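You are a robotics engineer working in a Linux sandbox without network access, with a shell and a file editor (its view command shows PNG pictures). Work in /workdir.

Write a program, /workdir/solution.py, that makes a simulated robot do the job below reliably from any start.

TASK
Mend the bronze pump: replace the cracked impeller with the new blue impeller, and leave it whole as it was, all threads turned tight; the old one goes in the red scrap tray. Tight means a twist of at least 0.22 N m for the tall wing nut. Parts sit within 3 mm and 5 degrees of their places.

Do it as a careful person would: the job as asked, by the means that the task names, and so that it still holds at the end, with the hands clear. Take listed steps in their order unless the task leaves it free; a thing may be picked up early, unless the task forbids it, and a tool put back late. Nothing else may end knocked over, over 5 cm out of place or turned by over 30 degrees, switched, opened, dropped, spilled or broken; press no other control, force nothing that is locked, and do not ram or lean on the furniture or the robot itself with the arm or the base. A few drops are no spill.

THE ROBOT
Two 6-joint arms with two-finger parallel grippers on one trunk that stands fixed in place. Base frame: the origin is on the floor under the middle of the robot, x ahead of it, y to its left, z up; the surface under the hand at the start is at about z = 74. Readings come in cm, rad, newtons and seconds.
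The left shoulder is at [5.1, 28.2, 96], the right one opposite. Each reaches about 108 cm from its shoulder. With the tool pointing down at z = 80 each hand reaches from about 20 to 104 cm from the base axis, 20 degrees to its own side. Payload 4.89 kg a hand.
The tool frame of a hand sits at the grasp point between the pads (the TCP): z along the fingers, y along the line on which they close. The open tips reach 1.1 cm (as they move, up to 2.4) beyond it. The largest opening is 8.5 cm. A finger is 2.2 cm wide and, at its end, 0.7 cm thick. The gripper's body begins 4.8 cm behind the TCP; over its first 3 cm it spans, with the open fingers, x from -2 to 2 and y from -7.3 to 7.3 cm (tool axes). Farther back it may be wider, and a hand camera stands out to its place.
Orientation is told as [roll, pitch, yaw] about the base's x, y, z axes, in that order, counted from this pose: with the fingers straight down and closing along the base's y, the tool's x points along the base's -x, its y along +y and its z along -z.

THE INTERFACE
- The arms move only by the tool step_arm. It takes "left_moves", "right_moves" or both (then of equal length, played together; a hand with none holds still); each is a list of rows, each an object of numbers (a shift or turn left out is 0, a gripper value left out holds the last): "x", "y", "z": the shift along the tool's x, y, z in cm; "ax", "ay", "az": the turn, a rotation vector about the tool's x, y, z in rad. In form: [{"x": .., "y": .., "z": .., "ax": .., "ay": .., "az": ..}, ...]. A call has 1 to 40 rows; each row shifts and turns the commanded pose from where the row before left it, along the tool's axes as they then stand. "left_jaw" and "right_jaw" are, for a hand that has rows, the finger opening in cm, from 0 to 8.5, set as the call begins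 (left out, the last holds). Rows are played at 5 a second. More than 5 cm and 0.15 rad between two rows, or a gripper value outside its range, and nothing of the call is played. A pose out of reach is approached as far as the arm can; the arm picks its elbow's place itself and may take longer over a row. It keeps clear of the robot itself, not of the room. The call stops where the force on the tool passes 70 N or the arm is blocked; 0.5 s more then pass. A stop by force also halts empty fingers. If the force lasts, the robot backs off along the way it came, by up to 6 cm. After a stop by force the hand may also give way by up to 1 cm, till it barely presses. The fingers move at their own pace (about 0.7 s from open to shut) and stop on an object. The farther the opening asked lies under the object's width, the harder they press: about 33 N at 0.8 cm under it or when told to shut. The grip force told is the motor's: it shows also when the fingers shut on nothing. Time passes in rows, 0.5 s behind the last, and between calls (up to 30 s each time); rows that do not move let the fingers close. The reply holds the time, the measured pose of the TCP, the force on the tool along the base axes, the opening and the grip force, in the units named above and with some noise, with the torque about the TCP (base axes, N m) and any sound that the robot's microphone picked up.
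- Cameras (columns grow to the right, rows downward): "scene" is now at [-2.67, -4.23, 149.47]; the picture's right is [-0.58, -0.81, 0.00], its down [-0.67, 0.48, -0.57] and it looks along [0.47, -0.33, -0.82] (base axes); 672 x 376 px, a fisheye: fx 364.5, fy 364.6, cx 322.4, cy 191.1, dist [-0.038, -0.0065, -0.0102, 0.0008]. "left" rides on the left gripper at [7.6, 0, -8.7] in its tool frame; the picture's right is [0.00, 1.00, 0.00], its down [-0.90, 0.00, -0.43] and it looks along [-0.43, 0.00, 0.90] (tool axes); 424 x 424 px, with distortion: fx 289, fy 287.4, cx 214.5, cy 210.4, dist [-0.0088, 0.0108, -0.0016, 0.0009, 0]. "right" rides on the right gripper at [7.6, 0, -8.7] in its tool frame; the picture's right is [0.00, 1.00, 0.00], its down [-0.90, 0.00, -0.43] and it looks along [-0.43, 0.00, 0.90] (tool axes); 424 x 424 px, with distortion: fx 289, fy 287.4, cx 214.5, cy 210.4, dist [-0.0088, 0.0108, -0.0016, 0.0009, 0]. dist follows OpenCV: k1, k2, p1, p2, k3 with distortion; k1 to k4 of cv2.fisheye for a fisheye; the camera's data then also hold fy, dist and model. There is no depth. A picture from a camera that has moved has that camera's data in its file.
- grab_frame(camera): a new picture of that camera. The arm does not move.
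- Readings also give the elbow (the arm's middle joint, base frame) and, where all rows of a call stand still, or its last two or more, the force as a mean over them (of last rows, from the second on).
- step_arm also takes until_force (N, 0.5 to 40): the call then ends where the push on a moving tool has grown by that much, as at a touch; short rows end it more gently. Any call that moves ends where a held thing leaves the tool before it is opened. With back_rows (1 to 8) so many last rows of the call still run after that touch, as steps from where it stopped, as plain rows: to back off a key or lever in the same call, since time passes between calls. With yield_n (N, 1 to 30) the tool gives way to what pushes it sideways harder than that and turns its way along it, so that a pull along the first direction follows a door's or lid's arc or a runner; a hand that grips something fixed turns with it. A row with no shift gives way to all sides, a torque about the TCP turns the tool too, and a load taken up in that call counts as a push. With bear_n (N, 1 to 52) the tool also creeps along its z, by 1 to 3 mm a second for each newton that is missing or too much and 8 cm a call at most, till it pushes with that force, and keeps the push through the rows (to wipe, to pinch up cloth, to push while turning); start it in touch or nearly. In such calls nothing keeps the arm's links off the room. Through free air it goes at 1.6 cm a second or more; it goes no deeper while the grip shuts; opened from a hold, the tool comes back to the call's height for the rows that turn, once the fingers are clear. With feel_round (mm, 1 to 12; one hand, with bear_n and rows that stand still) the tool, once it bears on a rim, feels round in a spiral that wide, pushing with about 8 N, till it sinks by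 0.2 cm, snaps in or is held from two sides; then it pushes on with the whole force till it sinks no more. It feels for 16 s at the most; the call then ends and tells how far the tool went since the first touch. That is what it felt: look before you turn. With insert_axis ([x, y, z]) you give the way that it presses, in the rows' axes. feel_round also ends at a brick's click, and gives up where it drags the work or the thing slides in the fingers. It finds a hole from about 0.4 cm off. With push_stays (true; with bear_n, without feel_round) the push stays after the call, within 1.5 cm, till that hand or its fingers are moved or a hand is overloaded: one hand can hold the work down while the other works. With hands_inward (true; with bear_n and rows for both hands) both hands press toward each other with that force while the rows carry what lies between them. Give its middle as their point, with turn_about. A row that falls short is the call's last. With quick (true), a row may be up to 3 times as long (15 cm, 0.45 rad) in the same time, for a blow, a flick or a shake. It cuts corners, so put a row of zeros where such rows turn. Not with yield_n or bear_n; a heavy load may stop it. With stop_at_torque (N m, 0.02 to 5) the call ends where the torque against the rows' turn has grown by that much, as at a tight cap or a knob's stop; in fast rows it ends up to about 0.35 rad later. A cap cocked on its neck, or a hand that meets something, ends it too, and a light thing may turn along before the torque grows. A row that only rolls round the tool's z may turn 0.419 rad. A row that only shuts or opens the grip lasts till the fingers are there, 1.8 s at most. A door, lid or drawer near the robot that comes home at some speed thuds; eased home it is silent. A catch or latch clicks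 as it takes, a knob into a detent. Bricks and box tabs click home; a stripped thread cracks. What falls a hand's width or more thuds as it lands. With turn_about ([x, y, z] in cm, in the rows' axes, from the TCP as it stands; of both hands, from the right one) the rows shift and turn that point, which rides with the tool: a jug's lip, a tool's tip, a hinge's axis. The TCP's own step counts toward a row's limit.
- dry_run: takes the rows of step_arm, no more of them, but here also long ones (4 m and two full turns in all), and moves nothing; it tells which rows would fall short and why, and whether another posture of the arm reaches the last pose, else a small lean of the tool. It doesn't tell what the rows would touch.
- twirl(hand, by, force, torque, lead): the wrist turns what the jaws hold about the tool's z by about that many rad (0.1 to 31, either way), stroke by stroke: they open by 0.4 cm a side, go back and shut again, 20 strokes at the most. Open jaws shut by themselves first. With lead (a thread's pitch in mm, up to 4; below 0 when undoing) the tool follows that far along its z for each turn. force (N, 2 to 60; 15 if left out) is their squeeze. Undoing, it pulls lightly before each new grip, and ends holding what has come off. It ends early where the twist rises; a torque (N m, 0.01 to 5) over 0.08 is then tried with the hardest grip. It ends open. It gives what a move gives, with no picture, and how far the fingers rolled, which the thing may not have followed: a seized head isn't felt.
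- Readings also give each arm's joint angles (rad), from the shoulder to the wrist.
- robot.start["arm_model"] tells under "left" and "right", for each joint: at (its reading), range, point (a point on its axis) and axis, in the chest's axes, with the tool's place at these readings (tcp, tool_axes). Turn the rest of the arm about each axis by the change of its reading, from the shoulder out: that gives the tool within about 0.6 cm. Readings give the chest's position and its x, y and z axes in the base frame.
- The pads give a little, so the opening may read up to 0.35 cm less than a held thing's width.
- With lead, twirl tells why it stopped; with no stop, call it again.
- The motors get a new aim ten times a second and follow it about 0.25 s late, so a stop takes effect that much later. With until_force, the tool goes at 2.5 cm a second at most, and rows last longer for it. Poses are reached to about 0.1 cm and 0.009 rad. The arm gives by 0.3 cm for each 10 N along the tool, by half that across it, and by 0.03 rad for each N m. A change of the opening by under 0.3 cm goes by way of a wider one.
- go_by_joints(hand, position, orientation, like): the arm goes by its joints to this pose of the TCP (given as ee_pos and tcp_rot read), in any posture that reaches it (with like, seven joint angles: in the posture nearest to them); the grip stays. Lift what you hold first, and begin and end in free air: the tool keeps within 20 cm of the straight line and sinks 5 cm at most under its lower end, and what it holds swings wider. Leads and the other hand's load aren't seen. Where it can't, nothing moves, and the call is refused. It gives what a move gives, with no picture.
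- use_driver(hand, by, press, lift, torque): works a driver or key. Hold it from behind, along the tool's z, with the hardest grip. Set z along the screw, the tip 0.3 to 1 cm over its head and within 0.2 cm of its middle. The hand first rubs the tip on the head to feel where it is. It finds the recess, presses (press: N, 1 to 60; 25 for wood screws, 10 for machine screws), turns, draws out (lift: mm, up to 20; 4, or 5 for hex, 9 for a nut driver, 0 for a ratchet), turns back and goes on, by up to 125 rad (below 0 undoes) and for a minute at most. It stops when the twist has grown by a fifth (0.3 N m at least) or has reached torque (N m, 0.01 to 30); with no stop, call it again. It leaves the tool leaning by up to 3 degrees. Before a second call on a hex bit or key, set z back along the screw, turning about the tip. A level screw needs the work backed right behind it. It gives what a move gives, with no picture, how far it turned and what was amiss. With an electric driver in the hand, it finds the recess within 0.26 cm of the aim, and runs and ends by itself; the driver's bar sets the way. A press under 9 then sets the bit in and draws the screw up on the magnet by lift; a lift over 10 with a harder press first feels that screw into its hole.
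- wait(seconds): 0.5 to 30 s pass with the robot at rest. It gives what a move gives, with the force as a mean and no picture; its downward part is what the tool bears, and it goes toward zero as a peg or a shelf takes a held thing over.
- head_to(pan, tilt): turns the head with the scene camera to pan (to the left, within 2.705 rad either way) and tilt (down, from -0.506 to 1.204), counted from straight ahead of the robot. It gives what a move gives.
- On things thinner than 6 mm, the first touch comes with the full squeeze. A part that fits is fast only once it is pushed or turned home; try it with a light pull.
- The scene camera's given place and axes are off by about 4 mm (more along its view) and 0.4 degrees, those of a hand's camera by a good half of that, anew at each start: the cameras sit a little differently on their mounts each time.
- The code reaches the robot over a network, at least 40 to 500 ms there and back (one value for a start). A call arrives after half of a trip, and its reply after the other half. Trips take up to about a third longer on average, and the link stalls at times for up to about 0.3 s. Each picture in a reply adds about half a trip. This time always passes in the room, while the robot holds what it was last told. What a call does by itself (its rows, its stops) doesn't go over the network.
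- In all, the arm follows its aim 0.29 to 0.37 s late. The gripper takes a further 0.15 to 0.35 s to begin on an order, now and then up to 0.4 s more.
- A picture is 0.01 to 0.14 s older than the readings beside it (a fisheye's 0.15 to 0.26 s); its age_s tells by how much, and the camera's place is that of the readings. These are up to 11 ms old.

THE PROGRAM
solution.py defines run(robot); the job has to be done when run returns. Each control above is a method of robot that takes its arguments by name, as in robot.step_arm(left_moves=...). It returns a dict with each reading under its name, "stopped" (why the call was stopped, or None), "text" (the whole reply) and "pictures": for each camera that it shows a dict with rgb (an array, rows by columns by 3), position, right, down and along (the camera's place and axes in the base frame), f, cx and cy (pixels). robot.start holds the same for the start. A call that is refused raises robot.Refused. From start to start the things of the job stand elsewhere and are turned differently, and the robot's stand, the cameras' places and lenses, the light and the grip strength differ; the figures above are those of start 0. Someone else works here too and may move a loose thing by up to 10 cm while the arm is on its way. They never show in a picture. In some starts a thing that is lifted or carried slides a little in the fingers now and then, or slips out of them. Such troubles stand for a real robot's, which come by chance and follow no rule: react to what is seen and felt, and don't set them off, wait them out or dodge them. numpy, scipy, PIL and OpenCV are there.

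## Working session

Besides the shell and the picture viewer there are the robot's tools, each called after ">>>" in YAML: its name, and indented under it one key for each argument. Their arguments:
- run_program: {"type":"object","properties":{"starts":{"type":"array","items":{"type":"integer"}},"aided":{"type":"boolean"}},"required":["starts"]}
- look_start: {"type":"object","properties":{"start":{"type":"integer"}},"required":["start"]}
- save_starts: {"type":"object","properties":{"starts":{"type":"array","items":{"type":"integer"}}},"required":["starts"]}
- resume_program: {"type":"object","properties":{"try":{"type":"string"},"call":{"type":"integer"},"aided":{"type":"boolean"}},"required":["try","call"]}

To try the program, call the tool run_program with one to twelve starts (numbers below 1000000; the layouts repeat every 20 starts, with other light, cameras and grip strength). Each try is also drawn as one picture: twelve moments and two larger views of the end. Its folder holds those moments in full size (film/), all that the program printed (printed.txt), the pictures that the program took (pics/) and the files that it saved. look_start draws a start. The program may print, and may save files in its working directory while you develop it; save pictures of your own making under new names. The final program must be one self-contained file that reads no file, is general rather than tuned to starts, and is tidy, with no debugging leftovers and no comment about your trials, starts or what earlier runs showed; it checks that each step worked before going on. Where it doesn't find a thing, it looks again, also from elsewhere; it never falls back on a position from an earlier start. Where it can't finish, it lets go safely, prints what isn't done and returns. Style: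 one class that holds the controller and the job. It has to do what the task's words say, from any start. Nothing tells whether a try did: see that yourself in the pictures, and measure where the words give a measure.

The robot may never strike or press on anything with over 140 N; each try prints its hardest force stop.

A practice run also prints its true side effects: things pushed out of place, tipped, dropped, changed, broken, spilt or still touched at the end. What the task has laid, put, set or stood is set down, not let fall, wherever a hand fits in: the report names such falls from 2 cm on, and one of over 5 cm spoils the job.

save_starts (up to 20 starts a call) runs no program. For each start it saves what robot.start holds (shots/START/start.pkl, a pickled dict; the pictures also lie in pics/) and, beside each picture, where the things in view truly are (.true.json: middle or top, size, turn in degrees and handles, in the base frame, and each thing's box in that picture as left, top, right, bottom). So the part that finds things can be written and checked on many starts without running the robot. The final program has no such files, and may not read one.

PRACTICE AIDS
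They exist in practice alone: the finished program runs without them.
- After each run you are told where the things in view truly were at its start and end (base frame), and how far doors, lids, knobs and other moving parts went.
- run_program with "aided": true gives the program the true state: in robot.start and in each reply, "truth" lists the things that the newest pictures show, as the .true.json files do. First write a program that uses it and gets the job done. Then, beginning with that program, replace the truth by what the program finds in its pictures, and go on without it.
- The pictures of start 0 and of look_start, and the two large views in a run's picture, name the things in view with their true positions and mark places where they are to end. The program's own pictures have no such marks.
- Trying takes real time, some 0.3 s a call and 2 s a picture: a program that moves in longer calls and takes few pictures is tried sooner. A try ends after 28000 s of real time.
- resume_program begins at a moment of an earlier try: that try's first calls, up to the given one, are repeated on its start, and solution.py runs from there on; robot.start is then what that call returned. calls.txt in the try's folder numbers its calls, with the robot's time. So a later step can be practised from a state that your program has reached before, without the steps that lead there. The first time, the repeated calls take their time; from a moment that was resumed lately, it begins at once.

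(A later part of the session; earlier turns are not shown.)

```bash
cd /workdir && cat src/e_handle.py
```

```text
    # ---------------------------------------------------------------- handling

    def upright_grasp(self, part, yaw=0.0):
        """The pose, as near to `yaw` as there is room, to take a part straight from above; None if that can't be."""
        at, grip = self.frame_of(part), part.grip
        yaws = yaw + np.arange(-6, 7) * PI / 12 if grip.yaw is None else yaw_of(at) + grip.yaw + np.arange(-2, 3) * PI
        for option in sorted(yaws[np.abs(yaws) < 2.0], key=lambda option: abs(option - yaw)):
            pose = np.r_[carry(at, np.array([0, 0, grip.height])), 0, 0, option]
            if part.fitted or (tilt_of(at) < 0.08 and self.can_reach(pose) and self.gap(pose, grip.open, part) > 0.3):
                return pose
        return None

    def pinches(self, part, rest):
        """Ways to take a part as it lies that let it be set down turned like `rest`: (cost, grip, the tool's frame)."""
        at = self.frame_of(part)
        rests = [set_on(part.shape, turned) @ inv(at) for turned in alike(part, rest)]
        for rank, grip in enumerate(part.grips):
            hand, reach = hand_model(grip.width), finger_reach(grip.width)
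            for axis, lean in product(grip.axes @ at[:3, :3].T, np.linspace(-0.96, 0.96, 25)):
                yaw, roll = np.arctan2(-axis[X], axis[Y]), np.arcsin(np.clip(axis[Z], -1, 1))
                roll -= np.clip(roll, -0.17, 0.17)
                if abs(yaw) > 2.0 or abs(roll) > 0.6:
                    continue
                leaning = frame(turn=(roll, 0, 0)) @ frame(turn=(0, lean, 0)) @ hand_frame(STILL)
                pinch = frame(carry(at, grip.pinch), (0, 0, yaw)) @ leaning
                onward = min(rests, key=lambda onward: slant_of(onward @ pinch))
                slant = max(slant_of(pinch), slant_of(onward @ pinch))
                for depth, side in product((0.65, 0.45, 0.3, 0.17), (0, 1, -1)) if slant < 1.02 else ():
                    tool = pinch @ frame((side * (1.1 - depth), 0, depth - reach))
                    if lowest(hand, tool) > self.table and lowest(hand, onward @ tool) > 0:
                        yield slant + 0.3 * abs(roll) + 0.03 * abs(yaw) + 0.1 * (rank + abs(side)) - depth, grip, tool

    def best_pinch(self, part, rests):
        """The best pinch with room, for the first of the rests that has one: (grip, pose, rest), or None."""
        for rest in rests:
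            for _, grip, tool in sorted(self.pinches(part, rest), key=lambda option: option[0]):
                pose = hand_pose(tool)
                if (all(np.abs(tool - missed)[:3, :3].max() > 0.25 for missed in part.missed)
                        and self.gap(pose, grip.width + 0.3) > 0 and self.can_enter(part, pose, grip.open)):
                    return grip, pose, rest
        return None

    def can_enter(self, part, pose, opening):
        """Whether the hand can come down to this pose at a part, the last of the way along its fingers."""
        way = [pose, backed(pose, 1.5)] + [backed(pose, 3) + rise * UP for rise in (0, 3, 6)]
        return (self.overreach(backed(pose, 4)) < 0 and all(self.gap(step, opening) > 0.08 for step in way)
                and all(self.gap(pose + np.r_[aside, 0, 0, 0], opening, part) > 0 for aside in ring(0.2, 0, sides=4))
                and self.can_reach(pose))

    @staticmethod
    def better_rests(part, at):
        """Upright; and for a part that is upside down, on its side."""
        return part.rests[:2 if tilt_of(at) > 2.0 else 1]

    def next_pinch(self, part):
        """The pinch that stands a part up, or turns it half way, or else only moves it; None if there is none left."""
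        rests = self.better_rests(part, part.frame) + [nearest_rest(part, part.frame), part.frame]
        return self.best_pinch(part, rests) if len(part.missed) < 2 else None

    def regrasp(self, part):
        """Betters the lie of a part that is askew or hemmed in."""
        pinch = self.next_pinch(part)
        if pinch is None:
            part.missed.clear()
            return self.drag(part)
        grip, pose, rest = pinch
        part.missed.append(hand_frame(pose))
        self.grasp(part, grip, pose)
        part.missed.clear()
        self.park(rest)

    def drag(self, part):
        """Draws a part that no pinch gets hold of away from what hems it in, under the shut finger tips."""
        middle = self.middle_of(part)
        room, nearest = min(((self.clearance(part.shape, part.frame, self.all_but(other), table=False), other)
                             for other in self.things if other is not part), key=lambda option: option[0])
        if room > 3:
            raise RuntimeError(f"the fingers find no hold on the {part.name}")
        bearing = np.arctan2(*(middle - self.middle_of(nearest))[[Y, X]])
        for turn, out, lean, yaw in product((0, 0.9, -0.9), (0, 0.7, 1.3), (0, -0.3, 0.3, -0.6, 0.6, -0.9, 0.9),
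                                            (0, 0.5, -0.5, 1.0, -1.0, 1.6, -1.6)):
            away = np.array([np.cos(bearing + turn), np.sin(bearing + turn), 0, 0, 0, 0])
            pose = backed(np.r_[middle, 0, lean, yaw] + out * away, finger_reach(0))
            while self.gap(pose, 0) < 0.15 and pose[Z] < middle[Z] + 5:
                pose += 0.15 * UP
            low = pose - 0.45 * UP
            if (self.gap(low, 0) < 0 and all(self.gap(low + way * away, 0, part) > 0 for way in (0, 1.5, 3, 4.5))
                    and self.can_enter(part, pose, 0) and self.overreach(backed(pose + 4.5 * away, 4)) < 0):
                self.travel(backed(pose, 3), jaw=0)
                part.astray = True
                if self.feel_to(pose, force=2, pace=0.3) or self.feel_to(pose - UP, force=2, pace=0.06):
                    rows = self.rows_to(self.pose() + 4.5 * away, pace=0.3, eased=False)
                    self.play([STILL] * 3 + rows, bear_n=6, insert_axis=(-hand_frame(pose)[Z, :3]).tolist())
                    self.move(self.pose() + 0.5 * UP)
                return self.move(backed(self.pose(), 4))
        raise RuntimeError(f"the fingers can't get at the {part.name}")

    def could_better(self, pose):
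        """Whether the held part, if it were left where this pose has it, could be stood up from there."""
        part, self.held = self.held, None
        try:
            part.frame = hand_frame(pose) @ self.hold
            return tilt_of(part.frame) < 0.3 or self.best_pinch(part, self.better_rests(part, part.frame)) is not None
        finally:
            self.held = part

    def reach_round(self, part, grip, goal):
        """Brings the open fingers round a located part and makes sure that it is still there."""
        at = self.frame_of(part)
        self.travel(backed(goal, 3), jaw=grip.open)
        touched = self.feel_to(goal, force=4, pace=0.4)
        part.astray = not part.fitted
        if touched and norm((self.pose() - goal)[:3]) > 0.3:
            raise RuntimeError(f"the fingers met something on their way to the {part.name}")
        view = self.look()
        if self.edges_seen(view, part, at)[2] > 0.25 and not self.track(view, part, spread=0):
            raise RuntimeError(f"the {part.name} is no longer between the fingers")
        if max(tilt_of(at), slant_of(hand_frame(goal))) > 0.2:
            self.believe(part, at)      # a single view from a slant measures worse than those that found it
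        goal = hand_pose(self.frame_of(part) @ inv(at) @ hand_frame(goal))
        self.settle(self.pose() + 0.2 * UP if touched else goal)

    def take(self, part, grip):
        """Notes that a grasped part now goes with the hand."""
        self.hold = inv(hand_frame(self.pose())) @ self.frame_of(part)
        self.hold[Y, 3] -= carry(self.hold, grip.pinch)[Y]
        self.held, self.grip, part.fitted, part.astray = part, grip, False, False

    def lift(self):
        """Raises the held part clear of the pump's studs, or of what else it rests on. Tells whether it came free."""
        foot = self.frame_of(self.held)[Z, 3] - self.table
        if foot < IMPELLER_SEAT - 0.4:
            self.move(self.pose() + 0.8 * UP, pace=0.4)
            return True
        goal = self.pose() + UP * max(0.6, STUD_TOP + 0.6 - foot)
        self.feel_to(goal, force=self.grip.pull, pace=self.grip.pull / 50)
        return self.pose()[Z] > goal[Z] - 0.3

    def grasp(self, part, grip, pose):
        """Takes a located part and lifts it free. Finger tips that must go very low first feel for the ground."""
        self.reach_round(part, grip, pose)
        if not part.fitted and self.gap(self.pose() - 0.3 * UP, grip.width, part) < 0:
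            if self.feel_to(self.pose() - 0.6 * UP, force=2, pace=0.06):
                self.move(backed(self.pose(), finger_reach(grip.width) - finger_reach(grip.open) + 0.08))
        self.set_jaw(grip.shut)
        if abs(self.opening() - grip.width) > 0.45:
            raise RuntimeError(f"the fingers missed the {part.name}")
        self.take(part, grip)
        if not self.lift():
            raise RuntimeError(f"the {part.name} is stuck")

    def release(self, height, fitted=False):
        """Lets go of a part that rests on a level at this height and sees that it stays there."""
        part, at = self.held, self.frame_of(self.held)
        turned = frame(turn=(0, 0, yaw_of(at))) if tilt_of(at) < 0.3 else at
        self.held, part.fitted = None, fitted
        self.believe(part, set_on(part.shape, turned, np.r_[carry(at, part.shape.middle)[:2], height]))
        self.set_jaw(self.grip.open)
        self.move(backed(self.pose(), 4))
        if not self.track(self.look(), part, spread=0):
            self.locate(part)

    def check_hold(self, view):
        """Measures how the held part sits in the fingers. Tells whether it has slid there."""
        part, believed = self.held, self.frame_of(self.held)
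        level = self.refine([view], part, believed, ON_LEVEL, (6, 4, 2, 2))
        free = self.refine([view], part, level, FREE, (6, 4, 2, 2))
        tipped = (self.quality(view, part, free) > self.quality(view, part, level) + 0.12
                  and norm(free[:3, 3] - believed[:3, 3]) < 0.4 * part.shape.radius)
        self.believe(part, free if tipped else level)
        return tipped or norm(level[:3, 3] - believed[:3, 3]) > 0.3

    def carrying_pose(self, at, yaw=0.0):
        """The hand's pose, as near to `yaw` as can be, that puts the held part at this frame or one that is alike."""
        poses = [hand_pose(option @ inv(self.hold)) for option in alike(self.held, at)]
        return min(poses, key=lambda pose: abs(pose[YAW] - yaw))

    def placing_pose(self, spot, yaw=0.0, rest=np.eye(4)):
        """The hand's pose, with this yaw, that rests the held part on a level over `spot`, turned like `rest`."""
        part = self.held
        tool = min((set_on(part.shape, turned) @ inv(self.hold) for turned in alike(part, rest)), key=slant_of)
        return hand_pose(frame(spot, (0, 0, yaw - hand_pose(tool)[YAW])) @ tool)

    def free_spots(self, rest):
        """Bare patches of table that both arms reach and that suit the held part, nearest first: (spot, hand's yaw)."""
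        part, line = self.held, np.arange(-28.0, 28.1, 1 if tilt_of(rest) < 0.3 else 3.5)
        in_front = line[(line < 3) & (line > part.shape.radius - 31)]
        spots = np.array(list(product(in_front, line, [0]))) + self.pump.frame[:3, 3]
        spots = spots[(np.abs(self.stretch(spots) - 66) < 18) & (self.stretch(spots, OTHER[self.hand]) < REACH - 2)]
        for other in self.things:
            if other is not part and not other.fitted and other.frame is not None:
                outline = faces_of(carry(other.frame, other.shape.corners)[:, :2])
                spots = spots[distance_to([outline], spots[:, :2]) > part.shape.radius + 3]
        busy = np.abs(self.edge_field(self.overview, 1))[1:-1, 1:-1] > 0.5
        busy |= np.any(list(self.overview.colours.values()), axis=0)
        patch = np.vstack([ring(share * (part.shape.radius + 1), 0) for share in (0.3, 0.65, 1)])
        for spot in spots[np.argsort(norm(spots - self.pose()[:3], axis=1))]:
            where = self.pixels(self.overview, carry(inv(self.overview.frame), patch + spot))
            column, row = np.clip(where.astype(int), 0, self.overview.size - 1).T
            for yaw in (0, 0.8, -0.8, 1.6, -1.6) if busy[row, column].mean() < 0.03 else ():
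                pose = self.placing_pose(spot, yaw, rest)
                if (self.overreach(backed(pose, 4)) < 0
                        and all(self.gap(pose + rise * UP, max(6.6, self.grip.open)) > 0.9 for rise in (1.2, 5))):
                    yield spot, yaw

    def free_spot(self, rest):
        """A free place and yaw for the held part; if that can be, one from which it can be stood up."""
        for choosy in (True, False):
            for spot, yaw in islice(self.free_spots(rest), 40):
                pose = self.placing_pose(spot, yaw, rest)
                if (not choosy or self.could_better(pose)) and self.can_reach(pose):
                    return spot, yaw
        raise RuntimeError(f"there is no free place for the {self.held.name}")

    def lower_to(self, goal):
        """Lowers the held part, from just above the pose in which it should rest, till it does."""
        if self.pose()[Z] > goal[Z] + 0.9 and self.feel_to(goal + 0.7 * UP, force=4, pace=0.45):
            raise RuntimeError(f"the {self.held.name} met something on its way down")
        if not self.feel_to(goal - 1.6 * UP) or self.pose()[Z] > goal[Z] + 0.6:
            raise RuntimeError(f"the {self.held.name} didn't come to rest where it should")

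    def park(self, rest=np.eye(4)):
        """Sets the held part on a free patch of the table."""
        spot, yaw = self.free_spot(rest)
        self.travel(self.placing_pose(spot, yaw, rest) + 1.5 * UP)
        if self.check_hold(self.look()):
            self.move(self.placing_pose(spot, yaw, rest) + 1.5 * UP)
        self.lower_to(self.placing_pose(spot, yaw, rest))
        self.release(self.table)

    def pick(self, part, bound_for, yaw=0.0):
        """Finds a part and takes it from straight above, with a hand that reaches the thing it is bound for.

        A part that can't be taken so is first stood where it can.
        """
        hand = self.hand_for(bound_for)
        self.use(hand)
        self.locate(part)
        for _ in range(6):
            if part is self.new:
                yaw = wrap(yaw_of(self.frame_of(part)) - yaw_of(self.pump.frame @ part.seat), part.period)
            pose = self.upright_grasp(part, yaw)
            if pose is not None and self.can_reach(pose):
                return self.grasp(part, part.grip, pose)
            if self.hand_for(part) != hand:
                self.use(self.hand_for(part))
                self.locate(part)
            self.regrasp(part)
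            self.use(hand)
            self.locate(part)
        raise RuntimeError(f"the {part.name} doesn't stay upright")

    def offer(self, entry, yaw=0.0):
        """Holds the held part true over its seat, with its foot just above the height `entry` of the pump.

        Gives the hand's pose for the part seated.
        """
        part = self.held
        lift = (entry + 0.8 - part.seat[Z, 3]) * UP
        self.travel(self.carrying_pose(self.pump.frame @ part.seat, yaw) + lift)
        for _ in range(4):
            view = self.look()
            slid = self.check_hold(view)
            if not self.track(view, self.pump, spread=0):
                raise RuntimeError("the pump is no longer under the hand")
            goal = self.carrying_pose(self.pump.frame @ part.seat, self.pose()[YAW])
            far = norm((goal + lift - self.pose())[:3]) > 0.4
            self.settle(goal + lift)
            if not slid and not far:
                return goal
        raise RuntimeError(f"the {part.name} doesn't keep still in the fingers")
```

```bash
cd /workdir && cat src/f_job.py src/z_run.py
```

```text
    # ---------------------------------------------------------------- threads

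    def roll(self, yaw, jaw, rise=0.0, pace=0.39, **options):
        """Sets the jaw, then rolls the hand to a yaw while it rises by so much."""
        turn = yaw - self.pose()[YAW]
        count = int(abs(turn) / pace) + 1
        return self.play([STILL] * 4 + [np.array([0, 0, -rise, 0, 0, -turn]) / count] * count, jaw, **options)

    def over_stud(self, nut, height, yaw):
        return np.r_[carry(self.pump.frame, nut.seat[:3, 3] + [0, 0, height]), 0, 0, yaw]

    def spin(self, nut, grip, way, **options):
        """One stroke on a nut: the open hand swings back, takes it and turns it up (1) or down (-1) its thread."""
        start = wrap(yaw_of(self.frame_of(nut)) + grip.yaw + 0.4 * way, PI) - 0.4 * way
        self.roll(start, grip.open)
        self.settle(self.over_stud(nut, grip.height, start))
        start, lead = self.pose()[YAW], THREAD_PITCH / (2 * PI)
        stopped = self.roll(way * SWING, grip.shut, lead * (way * SWING - start), **options)
        pried = np.arcsin(np.clip((self.opening() - grip.width) / 2.4, 0, 1)) if grip is WING_FLATS else 0
        turned = self.pose()[YAW] - start - way * pried
        nut.seat = nudged(nut.seat, [0, 0, lead * turned, 0, 0, turned])
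        if not stopped and abs(self.opening() - grip.width) > 0.3:
            raise RuntimeError(f"the fingers lost the wings of the {nut.name}")
        return stopped

    def approach(self, nut):
        self.use(self.hand_for(self.pump))
        self.locate(nut)
        self.reach_round(nut, WING_TIPS, self.upright_grasp(nut))

    def note_threaded(self):
        """Notes that the nut in the fingers is held by the first turn of its thread."""
        nut, turned = self.held, yaw_of(self.frame_of(self.held)) - yaw_of(self.pump.frame)
        nut.seat = frame((*nut.seat[:2, 3], THREAD_TOP - THREAD_PITCH / 2), (0, 0, turned))
        self.held, nut.fitted = None, True

    def leave_nut(self):
        self.set_jaw(WING_TIPS.open)
        self.move(self.pose() + 4 * UP)

    def unscrew(self, nut):
        """Ends with the nut in the fingers, clear of its stud."""
        self.approach(nut)
        for _ in range(20):
            near_top = nut.seat[Z, 3] > THREAD_TOP - 2 * THREAD_PITCH
            if self.spin(nut, WING_TIPS if near_top else WING_FLATS, 1, stop_at_torque=0.9):
                raise RuntimeError(f"the {nut.name} doesn't turn")
            if near_top:
                self.take(nut, WING_TIPS)
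                self.hold[:3, 3] = 0, 0, WING_TIPS.height
                if self.lift():
                    return
                self.held, nut.fitted = None, True
        raise RuntimeError(f"the {nut.name} doesn't come off")

    def start_thread(self, nut):
        """Sets a nut on its stud and turns it till the thread holds it."""
        self.pick(nut, self.pump)
        stud = nut.seat[:2, 3].copy()
        for _ in range(3):
            nut.seat = frame((*stud, THREAD_TOP), (0, 0, SWING + nut.grip.yaw - yaw_of(self.pump.frame)))
            entered = self.offer(STUD_TOP, SWING)
            if not self.feel_to(entered - 0.5 * UP):
                raise RuntimeError(f"the {nut.name} missed its stud")
            if self.pose()[Z] > entered[Z] + 0.22:
                self.play([STILL] * 2, bear_n=6, feel_round=5)
            self.roll(-SWING, None, pace=0.25, bear_n=4)
            self.play([-0.12 * UP])
            if not self.lift():
                return self.note_threaded()
        raise RuntimeError(f"the {nut.name} doesn't take the thread")

    # ---------------------------------------------------------------- the job

    def survey(self):
        self.overview = None
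        for thing in (self.pump, self.tray, self.new):
            if not self.spot(thing):
                raise RuntimeError(f"the {thing.name} is nowhere to be seen")
        self.spot_leaflet()
        self.use(self.hand_for(self.pump, self.tray, self.new))

    def take_off(self, part):
        if part.fitted and part is not self.cover:
            self.unscrew(part)
        else:
            self.pick(part, self.pump)
        self.park()

    def scrapped(self):
        place = carry(inv(self.tray.frame), self.middle_of(self.old))
        return not self.old.astray and (np.abs(place) < (4.0, 5.0, 3.6)).all()

    def scrap(self):
        """Sets the old impeller in the tray. If it has fallen in, it's set down anew where the fingers get at it."""
        self.use(self.hand_for(self.tray))
        self.locate(self.tray)
        if not self.old.fitted:
            self.locate(self.old)
            if self.scrapped() and self.upright_grasp(self.old) is None and self.next_pinch(self.old) is None:
                return
        self.pick(self.old, self.tray)
        self.travel(self.placing_pose(self.tray.frame[:3, 3]) + 4.2 * UP)
        view = self.look()
        self.check_hold(view)
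        if not self.track(view, self.tray):
            raise RuntimeError("the scrap tray is no longer under the hand")
        goal = self.placing_pose(self.tray.frame[:3, 3]) + TRAY_FLOOR * UP
        self.move(goal + 3.8 * UP)
        self.lower_to(goal)
        self.release(self.table + TRAY_FLOOR)
        if not self.scrapped():
            raise RuntimeError("the old impeller is not in the scrap tray")

    def press_home(self, seated):
        """Lowers the held part over its shaft or studs, rocking it where it sticks. Tells whether it got home."""
        self.feel_to(seated - 0.4 * UP, force=5, pace=0.2)
        rock = np.array([0, 0, 0, 0, 0, 0.05])
        for push in (12, 12, 18, 24, 24):
            before = self.pose()[Z]
            if before < seated[Z] + 0.15 and self.read("force")[Z] > 6:
                break
            give = hand_frame(self.pose())[:3, :3].T @ (0.02 * self.read("force") * [1, 1, 0])
            self.play([np.r_[give, 0, 0, 0]] + [rock, -rock, -rock, rock] * 3, bear_n=push)
            if self.pose()[Z] > before - 0.05:
                break
        return self.pose()[Z] < seated[Z] + 0.15

    def insert(self, part, place, entry):
        """Puts a part at its place on the pump, over the shaft or studs that reach up to the height `entry`."""
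        part.seat = place
        self.pick(part, self.pump)
        for _ in range(3):
            if self.press_home(self.offer(entry)):
                return self.release(self.table + place[Z, 3], fitted=True)
            if not self.lift():
                break
        raise RuntimeError(f"the {part.name} doesn't go home")

    def fit(self, part, place, entry):
        """Inserts a part, then turns it within its play till it is seen to sit true."""
        if part.fitted:
            self.locate(part)
        else:
            self.insert(part, place, entry)
        for _ in range(4):
            twist = wrap(yaw_of(place) - yaw_of(part.seat), part.period)
            if abs(twist) < TRUE_WITHIN:
                return
            self.reach_round(part, part.grip, self.upright_grasp(part))
            self.set_jaw(part.grip.shut)
            self.take(part, part.grip)
            self.roll(self.pose()[YAW] + twist, None, pace=0.03, stop_at_torque=0.3)
            self.release(self.table + place[Z, 3], fitted=True)
        raise RuntimeError(f"the {part.name} doesn't sit true")

    def fit_impeller(self):
        self.fit(self.new, frame((0, 0, IMPELLER_SEAT), (0, 0, yaw_of(self.old.seat))), SHAFT_TOP)

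    def fit_cover(self):
        self.fit(self.cover, frame((0, 0, COVER_SEAT)), STUD_TOP)

    def screw_on(self, nut):
        if nut.fitted:
            self.approach(nut)
        else:
            self.start_thread(nut)
        for _ in range(20):
            if self.spin(nut, WING_FLATS, -1, pace=0.25, stop_at_torque=SNUG) and nut.seat[Z, 3] < NUT_SEAT + 0.2:
                return self.leave_nut()
        raise RuntimeError(f"the {nut.name} doesn't run down")

    def tighten(self, nut):
        """Turns a nut down till it resists, then on in small steps, with the twist measured at rest."""
        self.approach(nut)
        for _ in range(6):
            if self.spin(nut, WING_FLATS, -1, pace=0.1, stop_at_torque=TIGHTEN_TO - 0.1):
                for _ in range(12):
                    self.play([np.array([0, 0, 0, 0, 0, 0.04]), STILL, STILL])
                    nut.seat, twist = nudged(nut.seat, [0, 0, 0, 0, 0, -0.04]), self.read("moment")[Z]
                    if twist > TIGHTEN_TO:
                        print(f"The {nut.name} holds a twist of {twist:.2f} N m.")
                        return self.leave_nut()
        raise RuntimeError(f"the {nut.name} doesn't get tight")

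    def let_go(self):
        """Leaves the held part on whatever is under it."""
        part = self.held
        self.feel_to(self.pose() - UP * (self.frame_of(part)[Z, 3] - self.table + 2), pace=0.3)
        part.frame, part.astray, self.held = self.frame_of(part), True, None

    def recover(self):
        """Gets the hand free and empty after a setback."""
        if self.held:
            try:
                if self.lift():
                    return self.park(nearest_rest(self.held, self.frame_of(self.held)))
                if self.grip is WING_TIPS and self.frame_of(self.held)[Z, 3] > self.table + NUT_SEAT:
                    self.note_threaded()
            except self.setbacks as setback:
                print(f"While trying to set it down: {setback}")
        if self.held:
            self.let_go()
        self.set_jaw(min(8.5, self.opening() + 1.3))
        self.feel_to(self.within_reach(backed(self.pose(), 5)), force=10, pace=0.5)

    def run(self):
        steps = [("find the pump, the tray and the new impeller", self.survey)]
        steps += [(f"take off the {part.name}", partial(self.take_off, part)) for part in self.nuts + [self.cover]]
        steps += [("put the old impeller in the scrap tray", self.scrap),
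                  ("fit the new impeller", self.fit_impeller), ("put the cover back", self.fit_cover)]
        steps += [(f"screw on the {nut.name}", partial(self.screw_on, nut)) for nut in self.nuts]
        steps += [(f"tighten the {nut.name}", partial(self.tighten, nut)) for nut in self.nuts]
        for index, (name, step) in enumerate(steps):
            if not self.attempt(name, step):
                print("Not done:", "; ".join(name for name, _ in steps[index:]))
                break
        else:
            print("The pump is mended.")
        if self.hand:
            self.attempt("take the hand clear", self.withdraw)

    def attempt(self, name, step, patience=10):
        """Does a step, again after each setback. Tells whether it was done; either way the hand ends empty."""
        while patience > 0:
            try:
                step()
                return True
            except self.setbacks as setback:
                print(f"While trying to {name}: {setback}")
                patience -= 4 if isinstance(setback, LookupError) else 1
            for _ in range(2 if self.hand else 0):
                try:
                    self.recover()
                    break
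                except self.setbacks as setback:
                    print(f"While freeing the hand: {setback}")
        return False


def run(robot):
    PumpMender(robot).run()
```

```bash
cd /workdir && cat src/b_see.py
```

```text
class PumpMender:
    """The arm's controller, the eyes and the job."""

    def __init__(self, robot):
        self.robot = robot
        self.setbacks = (RuntimeError, LookupError, robot.Refused)
        self.state = robot.start
        self.table = TABLE_HEIGHT
        self.hand = None
        self.mounts = {}            # for each hand camera that has been calibrated: where it truly sits
        self.held = None            # the part in the fingers
        self.hold = None            # its frame in the tool's axes
        self.grip = None            # the way that it is held
        self.overview = None        # the scene camera's latest picture
        impeller, nut = impeller_model(), nut_model()
        self.pump = self.thing("pump", pump_model(), "brass", PI)
        self.tray = self.thing("scrap tray", tray_model(), "red", PI)
        self.leaflet = self.thing("leaflet", leaflet_model(), None, 2 * PI)
        self.cover = self.thing("cover", cover_model(), "brass", PI, [KNOB, COVER_RIM], (0, 0, COVER_SEAT),
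                                [(0, 1.25, 0), (PI, 0, 0)])
        self.old, self.new = (self.thing(name, impeller, colour, PI / 3, [HUB, VANE_TIPS], (0, 0, IMPELLER_SEAT),
                                         [(tilt, 0, -0.18) for tilt in (PI / 2, 2.36, PI)])
                              for name, colour in (("old impeller", "black"), ("new impeller", "blue")))
        self.nuts = [self.thing(name, nut, None, PI, [WING_TIPS, NUT_HUB, NUT_FLANGE, NUT_ENDS], (x, 0, NUT_SEAT),
                                [(1.73, 0, 0), (0, 1.12, 0), (PI, 0, 0)])
                     for name, x in (("first wing nut", STUD_OFFSET), ("second wing nut", -STUD_OFFSET))]
        self.parts = [self.cover, self.old, self.new] + self.nuts
        self.things = [self.pump, self.tray, self.leaflet] + self.parts
        for part in self.parts:
            part.fitted = part is not self.new

    @staticmethod
    def thing(name, shape, colour, period, grips=(), seat=(0, 0, 0), lying=()):
        """`period`: the turn after which it looks the same; `lying`: turns about x, y, z that it rests in when fallen.

        `frame` is where it is believed to be; a `fitted` part sits at `seat` in the pump's frame.
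        `sure` is the least quality of a fit that is trusted; bare steel shows its edges poorly.
        """
        rests = [frame(turn=Rotation.from_euler("XYZ", turns).as_rotvec()) for turns in [(0, 0, 0), *lying]]
        return SimpleNamespace(name=name, shape=shape, colour=colour, period=period, rests=rests, seat=frame(seat),
                               grips=grips, grip=grips[0] if grips else None, sure=0.33 if colour else 0.13,
                               frame=None, fitted=False, astray=False, missed=[])

    def base(self, hand):
        """The point of an arm's first axis that is level with its second."""
        return np.add(self.robot.start["arm_model"][hand]["point"][0], self.robot.start["chest position"])

    def stretch(self, points, hand=None):
        """How far an arm has to reach out to these points."""
        return norm(points[..., :2] - self.base(hand or self.hand)[:2], axis=-1)

    # ---------------------------------------------------------------- seeing

    def view_of(self, picture, camera):
        """A picture made ready for fitting."""
        left, _, right = np.linalg.svd(np.column_stack([picture[axis] for axis in ("right", "down", "along")]))
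        told = frame(picture["position"])
        told[:3, :3] = left @ right
        rgb = np.asarray(picture["rgb"], np.float32)
        view = SimpleNamespace(lens=picture, told=told, frame=told @ self.mounts.get(camera, np.eye(4)), fields={},
                               size=np.array(rgb.shape[1::-1]), log=cv2.GaussianBlur(np.log(rgb + 20), (0, 0), 0.8),
                               tool=np.eye(4), hand=[], fingers=[], blank=np.zeros(rgb.shape[:2], bool))
        if camera != "scene":
            hand = hand_model(self.opening())
            view.tool, view.hand, view.fingers = hand_frame(self.pose()), hand.solids[:4], hand.faces[:4]
        grey = rgb[(rgb.min(2) > 0.65 * rgb.max(2)) & (rgb.min(2) > 50)]
        white = np.median(grey, axis=0) if len(grey) else np.full(3, 128.0)
        red, green, blue = cv2.split(cv2.GaussianBlur(rgb / white.astype(np.float32), (0, 0), 0.8))
        view.colours = {"blue": (blue > 1.5 * red + 0.03) & (blue > 1.15 * green),
                        "red": (red > 1.6 * green + 0.05) & (red > 1.5 * blue) & (green < 1.5 * blue + 0.05),
                        "brass": (red > 1.5 * blue + 0.05) & (green > 1.3 * blue) & (red > green),
                        "black": np.maximum(red, blue) < 0.42}
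        return view

    def look(self, camera=None):
        camera = camera or self.hand
        return self.view_of(self.robot.grab_frame(camera=camera)["pictures"][camera], camera)

    @staticmethod
    def pixels(view, points):
        """Where points, given in the camera's axes, show in the picture."""
        lens, k = view.lens, view.lens["dist"]
        depth = np.maximum(points[..., 2], 1e-3)
        x, y = points[..., 0] / depth, points[..., 1] / depth
        square = x * x + y * y + 1e-12
        if lens["model"] == "fisheye":
            angle = np.arctan(np.sqrt(square))
            scale = angle * np.polyval([*k[3::-1], 1], angle * angle) / np.sqrt(square)
            x, y = x * scale, y * scale
        else:
            square = np.minimum(square, 2)
            scale = 1 + square * (k[0] + square * (k[1] + square * k[4])) + 2 * (k[2] * y + k[3] * x)
            x, y = x * scale + k[3] * square, y * scale + k[2] * square
        return np.stack([lens["f"] * x + lens["cx"], lens["fy"] * y + lens["cy"]], -1)

    def frame_of(self, thing):
        if thing is self.held:
            return hand_frame(self.pose()) @ self.hold
        if thing.fitted:
            return None if self.pump.frame is None else self.pump.frame @ thing.seat
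        return thing.frame

    def all_but(self, thing):
        return [other for other in self.things if other is not thing]

    def clearance(self, shape, at, but=(), table=True):
        """How far a shape at this frame keeps from the known things and the table (negative where they overlap)."""
        points = carry(at, shape.points)
        least = points[:, 2].min() - self.table if table else np.inf
        for other in self.things:
            there = self.frame_of(other)
            if there is None or any(other is thing for thing in but):
                continue
            if norm(points - carry(there, other.shape.middle), axis=1).min() < other.shape.radius + 8:
                least = min(least, distance_to(other.shape.faces, carry(inv(there), points)).min(),
                            distance_to(shape.faces, carry(inv(at) @ there, other.shape.points)).min())
        return least

    def edges_seen(self, view, thing, at, limit=2000):
        """The edges that a thing shows when at this frame: points and directions, and what share of them is in view."""
        riders = [part for part in self.parts if part.fitted and thing is self.pump]
        eye, shown, total = view.frame[:3, 3], [], 0
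        for piece, offset in [(thing, np.eye(4))] + [(part, part.seat) for part in riders if part is self.cover]:
            edges = piece.shape.edges
            sight = carry(inv(at @ offset), eye) - edges[:, :3]
            one, two = (sight * edges[:, 6:9]).sum(1) > 0, (sight * edges[:, 9:12]).sum(1) > 0
            edges = edges[(one != two) | (one & piece.shape.crisp)]
            shown.append(np.hstack([carry(offset, edges[:, :3]), edges[:, 3:6] @ offset[:3, :3].T]))
        edges = np.vstack(shown)
        edges = edges[np.unique(np.linspace(0, len(edges) - 1, limit).astype(int))]
        for piece, offset in [(thing, np.eye(4))] + [(part, part.seat) for part in riders]:
            if piece is thing or piece not in (self.old, self.new) or not self.cover.fitted:
                own = carry(inv(offset), edges[:, :3])
                edges = edges[~hidden_by(piece.shape.faces, own, carry(inv(at @ offset), eye))]
        total, points = len(edges), carry(at, edges[:, :3])
        where = self.pixels(view, carry(inv(view.frame), points))
        open_to_view = ((where > 4) & (where < view.size - 5)).all(1)
        open_to_view &= ~hidden_by(view.fingers, carry(inv(view.tool), points), carry(inv(view.tool), eye))
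        for other in self.things:
            there = self.frame_of(other)
            if there is None or other is thing or any(other is part for part in riders):
                continue
            sight = (points - eye) / norm(points - eye, axis=1, keepdims=True)
            near = norm(np.cross(sight, carry(there, other.shape.middle) - eye), axis=1) < other.shape.radius
            if near.any():
                open_to_view[near] &= ~hidden_by(other.shape.faces, carry(inv(there), points[near]),
                                                 carry(inv(there), eye))
        edges = edges[open_to_view]
        return edges[:, :3], edges[:, 3:], len(edges) / max(total, 1)

    def edge_pixels(self, view, at, points, directions):
        """Where edge points show in the picture, and the edges' unit directions there."""
        to_camera = inv(view.frame) @ at
        where = self.pixels(view, carry(to_camera, points))
        along = self.pixels(view, carry(to_camera, points + 0.02 * directions)) - where
        return where, along / (norm(along, axis=1, keepdims=True) + 1e-9)

    @staticmethod
    def edge_field(view, blur):
        """For each pixel a complex number: its size tells how plain an edge is there, its angle twice the edge's."""
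        if blur not in view.fields:
            image = cv2.GaussianBlur(view.log, (0, 0), 0.3 * blur) if blur > 2 else view.log
            across, down = (cv2.Sobel(image, cv2.CV_32F, *order, scale=1 / 8) for order in ((1, 0), (0, 1)))
            xx, yy, xy = (across * across).sum(2), (down * down).sum(2), (across * down).sum(2)
            field = np.dstack([yy - xx, -2 * xy]) / (xx + yy + 0.03 ** 2)[..., None] * ~view.blank[..., None]
            field = cv2.GaussianBlur(field, (0, 0), 0.45 * blur) if blur > 1 else field
            view.fields[blur] = np.pad(field[..., 0] + 1j * field[..., 1], 1)
        return view.fields[blur]

    def agreement(self, view, where, along, blur=1):
        """How well the picture's edges bear out the given ones, from -1 to 1. One straight edge alone doesn't do."""
        column, row = (np.clip(where[..., i] + 1.5, 0, view.size[i] + 1).astype(int) for i in (0, 1))
        field, pattern = self.edge_field(view, blur)[row, column], (along[:, 0] - 1j * along[:, 1]) ** 2
        varied = pattern - pattern.mean()
        return np.minimum((field @ pattern).real / len(pattern),
                          (field @ varied).real / max(norm(varied) ** 2, 0.6 * len(pattern)))

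    def scan(self, view, thing, starts, spread):
        """The one of the frames `starts`, shifted on its level by up to `spread`, that matches the view best."""
        pixel = norm(carry(starts[0], thing.shape.middle) - view.frame[:3, 3]) / view.lens["f"]
        step = max(min(thing.shape.radius / 16, 0.7), 1.2 * pixel)
        line = step * np.arange(-round(spread / step), round(spread / step) + 1)
        shifts = np.array(list(product(line, line, [0])))
        found = [(-1.0, starts[0])]
        for at in starts:
            points, directions, share = self.edges_seen(view, thing, at, limit=260)
            if len(points) >= 20:
                _, along = self.edge_pixels(view, at, points, directions)
                moved = carry(inv(view.frame) @ at, points) + (shifts @ view.frame[:3, :3])[:, None]
                scores = self.agreement(view, self.pixels(view, moved.astype(np.float32)), along, round(step / pixel))
                found.append((scores.max() * min(1, share / 0.7), frame(shifts[scores.argmax()]) @ at))
        return ranked(found)[0][1]

    def matches(self, view, thing, at, span):
        """For a thing's edge points, the picture's edges within `span` pixels: (points, pixels, normals, weights)."""
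        points, directions, _ = self.edges_seen(view, thing, at)
        if len(points) == 0:
            return points, np.zeros((0, 2)), np.zeros((0, 2)), np.zeros(0)
        where, along = self.edge_pixels(view, at, points, directions)
        across = along[:, ::-1] * [-1, 1]
        offsets = np.arange(-span - 1, span + 1.01, 0.5)
        probes = where[:, None] + offsets[:, None] * across[:, None]
        profile = sum(cv2.remap(view.log, (probes + side * along[:, None]).astype(np.float32), None, cv2.INTER_CUBIC,
                                borderMode=cv2.BORDER_REPLICATE) for side in (-1, 0, 1)) / 3
        slope = norm(profile[:, 2:] - profile[:, :-2], axis=2)
        before, here, after, offsets = slope[:, :-2], slope[:, 1:-1], slope[:, 2:], offsets[2:-2]
        merit = ((here > before) & (here >= after)) * np.sqrt(np.minimum(here, 0.4)) * np.exp(-(offsets / span) ** 2)
        peak = np.arange(len(points)), merit.argmax(1)
        before, here, after = before[peak], here[peak], after[peak]
        offset = offsets[peak[1]] + 0.25 * (before - after) / np.minimum(before - 2 * here + after, -1e-6)
        where = where + offset[:, None] * across
        column, row = np.clip(where.round().astype(int), 0, view.size - 1).T
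        good = (merit[peak] > 0) & (here > 0.03) & ~view.blank[row, column]
        return points[good], where[good], across[good], np.minimum(here / 0.12, 1)[good]

    def refine(self, views, thing, at, freedom, spans=(5, 3, 2, 2), mount=None):
        """Fits a thing's frame, within the given freedom, to the views. Given a camera's mount, fits that too."""
        freedom, camera_freedom = list(freedom), 0 if mount is None else 6
        for span in spans:
            found = [self.matches(view, thing, at, span) for view in views]

            def moved(steps):
                step = np.zeros(6)
                step[freedom] = steps[:len(freedom)]
                step[3:] /= thing.shape.radius
                correction = np.eye(4) if mount is None else frame(steps[-6:-3], steps[-3:] / 30)
                return nudged(at, step, thing.shape.middle), correction

            def misses(steps):
                there, correction = moved(steps)
                return np.concatenate([0.5 * steps] + [
                    ((self.pixels(view, carry(inv(view.frame @ correction) @ there, points)) - where) * across).sum(1)
                    * weight for view, (points, where, across, weight) in zip(views, found)])

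            fit = least_squares(misses, np.zeros(len(freedom) + camera_freedom), loss="cauchy", f_scale=span / 4,
                                max_nfev=12)
            at, correction = moved(fit.x)
            if mount is not None:
                mount[:] = mount @ correction
                for view in views:
                    view.frame = view.told @ mount
        return at

    def quality(self, view, thing, at, enough=0.35):
        """How sure it is that the view shows the thing at this frame, from 0 to 1; `enough` of it must be in view."""
        points, directions, share = self.edges_seen(view, thing, at)
        if len(points) < 20:
            return 0.0
        where, along = self.edge_pixels(view, at, points, directions)
        score = self.agreement(view, where, along) * min(1, share / enough)
        inside = self.silhouette(view, [carry(at, solid) for solid in thing.shape.solids]) > 0
        if thing.colour:
            return score * min(1, view.colours[thing.colour][inside].mean() / 0.15)
        painted = np.any([view.colours[colour][inside] for colour in ("red", "blue", "brass")], axis=0)
        return score * np.interp(painted.mean(), (0.3, 0.7), (1, 0))

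    def silhouette(self, view, solids):
        """A picture that is 1 where the view shows these convex solids."""
        covered = np.zeros(view.size[::-1], np.uint8)
        for corners in solids:
            seen = carry(inv(view.frame), corners)
            seen = seen[seen[:, 2] > 0.2 * norm(seen, axis=1)]
            if len(seen) > 2:
                cv2.fillConvexPoly(covered, cv2.convexHull(self.pixels(view, seen).round().astype(np.int32)), 1)
        return covered

    def blank_known(self, view, but):
        """Blanks the edges in a hand's view that the fingers and the known things account for."""
        solids = [carry(view.tool, corners) for corners in view.hand]
        if self.leaflet.frame is not None:
            solids.append(carry(self.leaflet.frame, self.leaflet.shape.edges[:, :3]))
        blank = self.silhouette(view, solids)
        blank[-25:] = 1
        blank = cv2.dilate(blank, np.ones((11, 11)))
        heading = np.zeros((*blank.shape, 2), np.float32)
        for other in self.all_but(but):
            there = self.frame_of(other)
            if there is not None:
                points, directions, _ = self.edges_seen(view, other, there)
                for where, along in zip(*self.edge_pixels(view, there, points, directions)):
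                    cv2.circle(heading, where.round().astype(int).tolist(), 3, along.tolist(), -1)
        field = self.edge_field(view, 1)[1:-1, 1:-1] * (heading[..., 0] - 1j * heading[..., 1]) ** 2
        view.blank, view.fields = (blank > 0) | (field.real > 0.7 * np.abs(field)), {}

    def resting(self, thing, spot, rest):
        """The frames, at every yaw, of a thing that rests in this way on a level with its middle over `spot`."""
        yaws = np.arange(0, (thing.period if abs(rest[Z, Z]) > 0.999 else 2 * PI) - 0.01, PI / 24)
        return [set_on(thing.shape, frame(turn=(0, 0, yaw)) @ rest, spot) for yaw in yaws]

    def supports(self, thing, near, radius):
        """Points round `near` that a thing may rest on: of the table, the tray, the pump's plate and its top."""
        line = np.arange(-radius, radius, min(thing.shape.radius / 4, radius / 8))
        points = np.stack(np.meshgrid(line + near[0], line + near[1], self.table), -1).reshape(-1, 3)
        points = points[(points[:, 0] > 20) & (np.minimum(*(self.stretch(points, hand) for hand in OTHER)) < REACH + 8)]
        if not thing.grip or self.pump.frame is None:
            return points
        on_pump = np.abs(carry(inv(self.pump.frame), points))
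        points[(on_pump[:, :2] < (7.5, 5.5)).all(1), 2] += PLATE_TOP
        on_top = points[(on_pump[:, :2] / (5.8, 4.2)) ** 2 @ (1, 1) < 1] * [1, 1, 0]
        levels = [on_top + [0, 0, self.table + (NUT_SEAT if self.cover.fitted else COVER_SEAT)]]
        if self.tray.frame is not None:
            past_wall = (np.abs(carry(inv(self.tray.frame), points))[:, :2] - (5.35, 6.35)).max(1)
            levels.append(points[np.abs(past_wall) < 0.6] + [0, 0, TRAY_RIM])
            points[past_wall < 0, 2] += TRAY_FLOOR
        points = np.vstack([points[norm(on_pump[:, :2], axis=1) > 3]] + levels)
        for other in self.parts:
            if other.shape is thing.shape and other is not thing and self.frame_of(other) is not None:
                points = points[norm(points - self.frame_of(other)[:3, 3], axis=1) > thing.shape.radius]
        return points

    def likely_spots(self, views, thing, points, count):
        """Those of the points, best first, over which the views show a patch of the thing's size and colour."""
        merit = np.zeros(len(points))
        for view in views:
            seen = carry(inv(view.frame), points + [0, 0, thing.shape.middle[2]])
            where, radii = self.pixels(view, seen), thing.shape.radius * view.lens["f"] / norm(seen, axis=1)
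            mask = np.abs(self.edge_field(view, 1))[1:-1, 1:-1]
            if thing.colour:
                mask = view.colours[thing.colour] * (cv2.dilate(mask, np.ones((15, 15))) > 0.5)
            sums = cv2.integral(mask.astype(np.float64))

            def within(scale):
                half = scale * radii[:, None]
                low, high = np.clip([where - half, where + half], 0, view.size).astype(int)
                return (sums[high[:, 1], high[:, 0]] - sums[low[:, 1], high[:, 0]] - sums[high[:, 1], low[:, 0]]
                        + sums[low[:, 1], low[:, 0]]) / (2 * radii) ** 2

            patch = 3 * within(0.4) + within(0.7) - (within(1.5) - within(1.0))
            merit += np.sqrt(patch.clip(0)) * (seen[:, 2] > 0.4 * norm(seen, axis=1))
        spots = []
        for index in np.argsort(-merit)[:(merit > 0.14).sum()]:
            if len(spots) < count and all(norm(points[index] - spot) > thing.shape.radius for spot in spots):
                spots.append(points[index])
        return spots

    def rating(self, views, thing, at):
        """The quality of a fit in the two views that show it best; a thing is more likely to stand than to lie."""
        return np.mean(sorted(self.quality(view, thing, at, enough=0.8) for view in views)[-2:]) - 0.01 * tilt_of(at)

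    def search(self, views, thing, near=(60, 0), radius=100, count=8, fallen=False):
        """For each likely spot round `near`, how the thing would best rest there: (rating, frame), best first."""
        found = [(0.0, None)]
        for spot in self.likely_spots(views, thing, self.supports(thing, near, radius), count):
            fits = [self.scan(view, thing, self.resting(thing, spot, rest), 1 + thing.shape.radius / 3)
                    for rest in (thing.rests if fallen else thing.rests[:1]) for view in views]
            fits = [self.refine(views, thing, at, ON_LEVEL) for at in fits]
            found.append(ranked((self.rating(views, thing, at), at) for at in fits)[0])
        return ranked(found)

    def fit_askew(self, views, thing, guess):
        """The best fit to two views of a thing that leans on something near this frame, turned any way at all."""
        shape, point, starts = thing.shape, carry(guess, thing.shape.middle), [(2.0, guess)]
        shifts = np.array(list(product(np.linspace(-1, 1, 29) * (1.2 + shape.radius / 2), repeat=3)))
        blur, offsets = round(1 + shape.radius / 1.5), []
        for view in views:
            where = self.pixels(view, carry(inv(view.frame), point + shifts))
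            steps = ((where - where[len(where) // 2]) / blur).round()
            offsets.append(np.unique(steps * blur, return_inverse=True, axis=0))
        for turn in all_turns(thing.period):
            at = frame(point) @ turn @ frame(-shape.middle)
            scores = 1.0 * (lowest(shape, at) + shifts[:, Z] > self.table - 0.3)
            for view, (offset, index) in zip(views, offsets):
                points, directions, _ = self.edges_seen(view, thing, at, limit=260)
                if len(points) >= 20:
                    where, along = self.edge_pixels(view, at, points, directions)
                    scores += self.agreement(view, where + offset[:, None], along, blur)[index.ravel()]
            starts.append((scores.max(), frame(shifts[scores.argmax()]) @ at))
        found = []
        for _, at in ranked(starts)[:20]:
            at = self.refine(views, thing, at, FREE, (6, 4, 3, 2, 2))
            misfit = max(abs(self.clearance(shape, at, [thing])) - 0.15, 0)
            alone = self.clearance(shape, at, [thing], table=False) > 0.4
            found.append((self.rating(views, thing, at) - 0.05 - 0.15 * misfit - 0.1 * alone, at))
        return ranked(found)[0]
```

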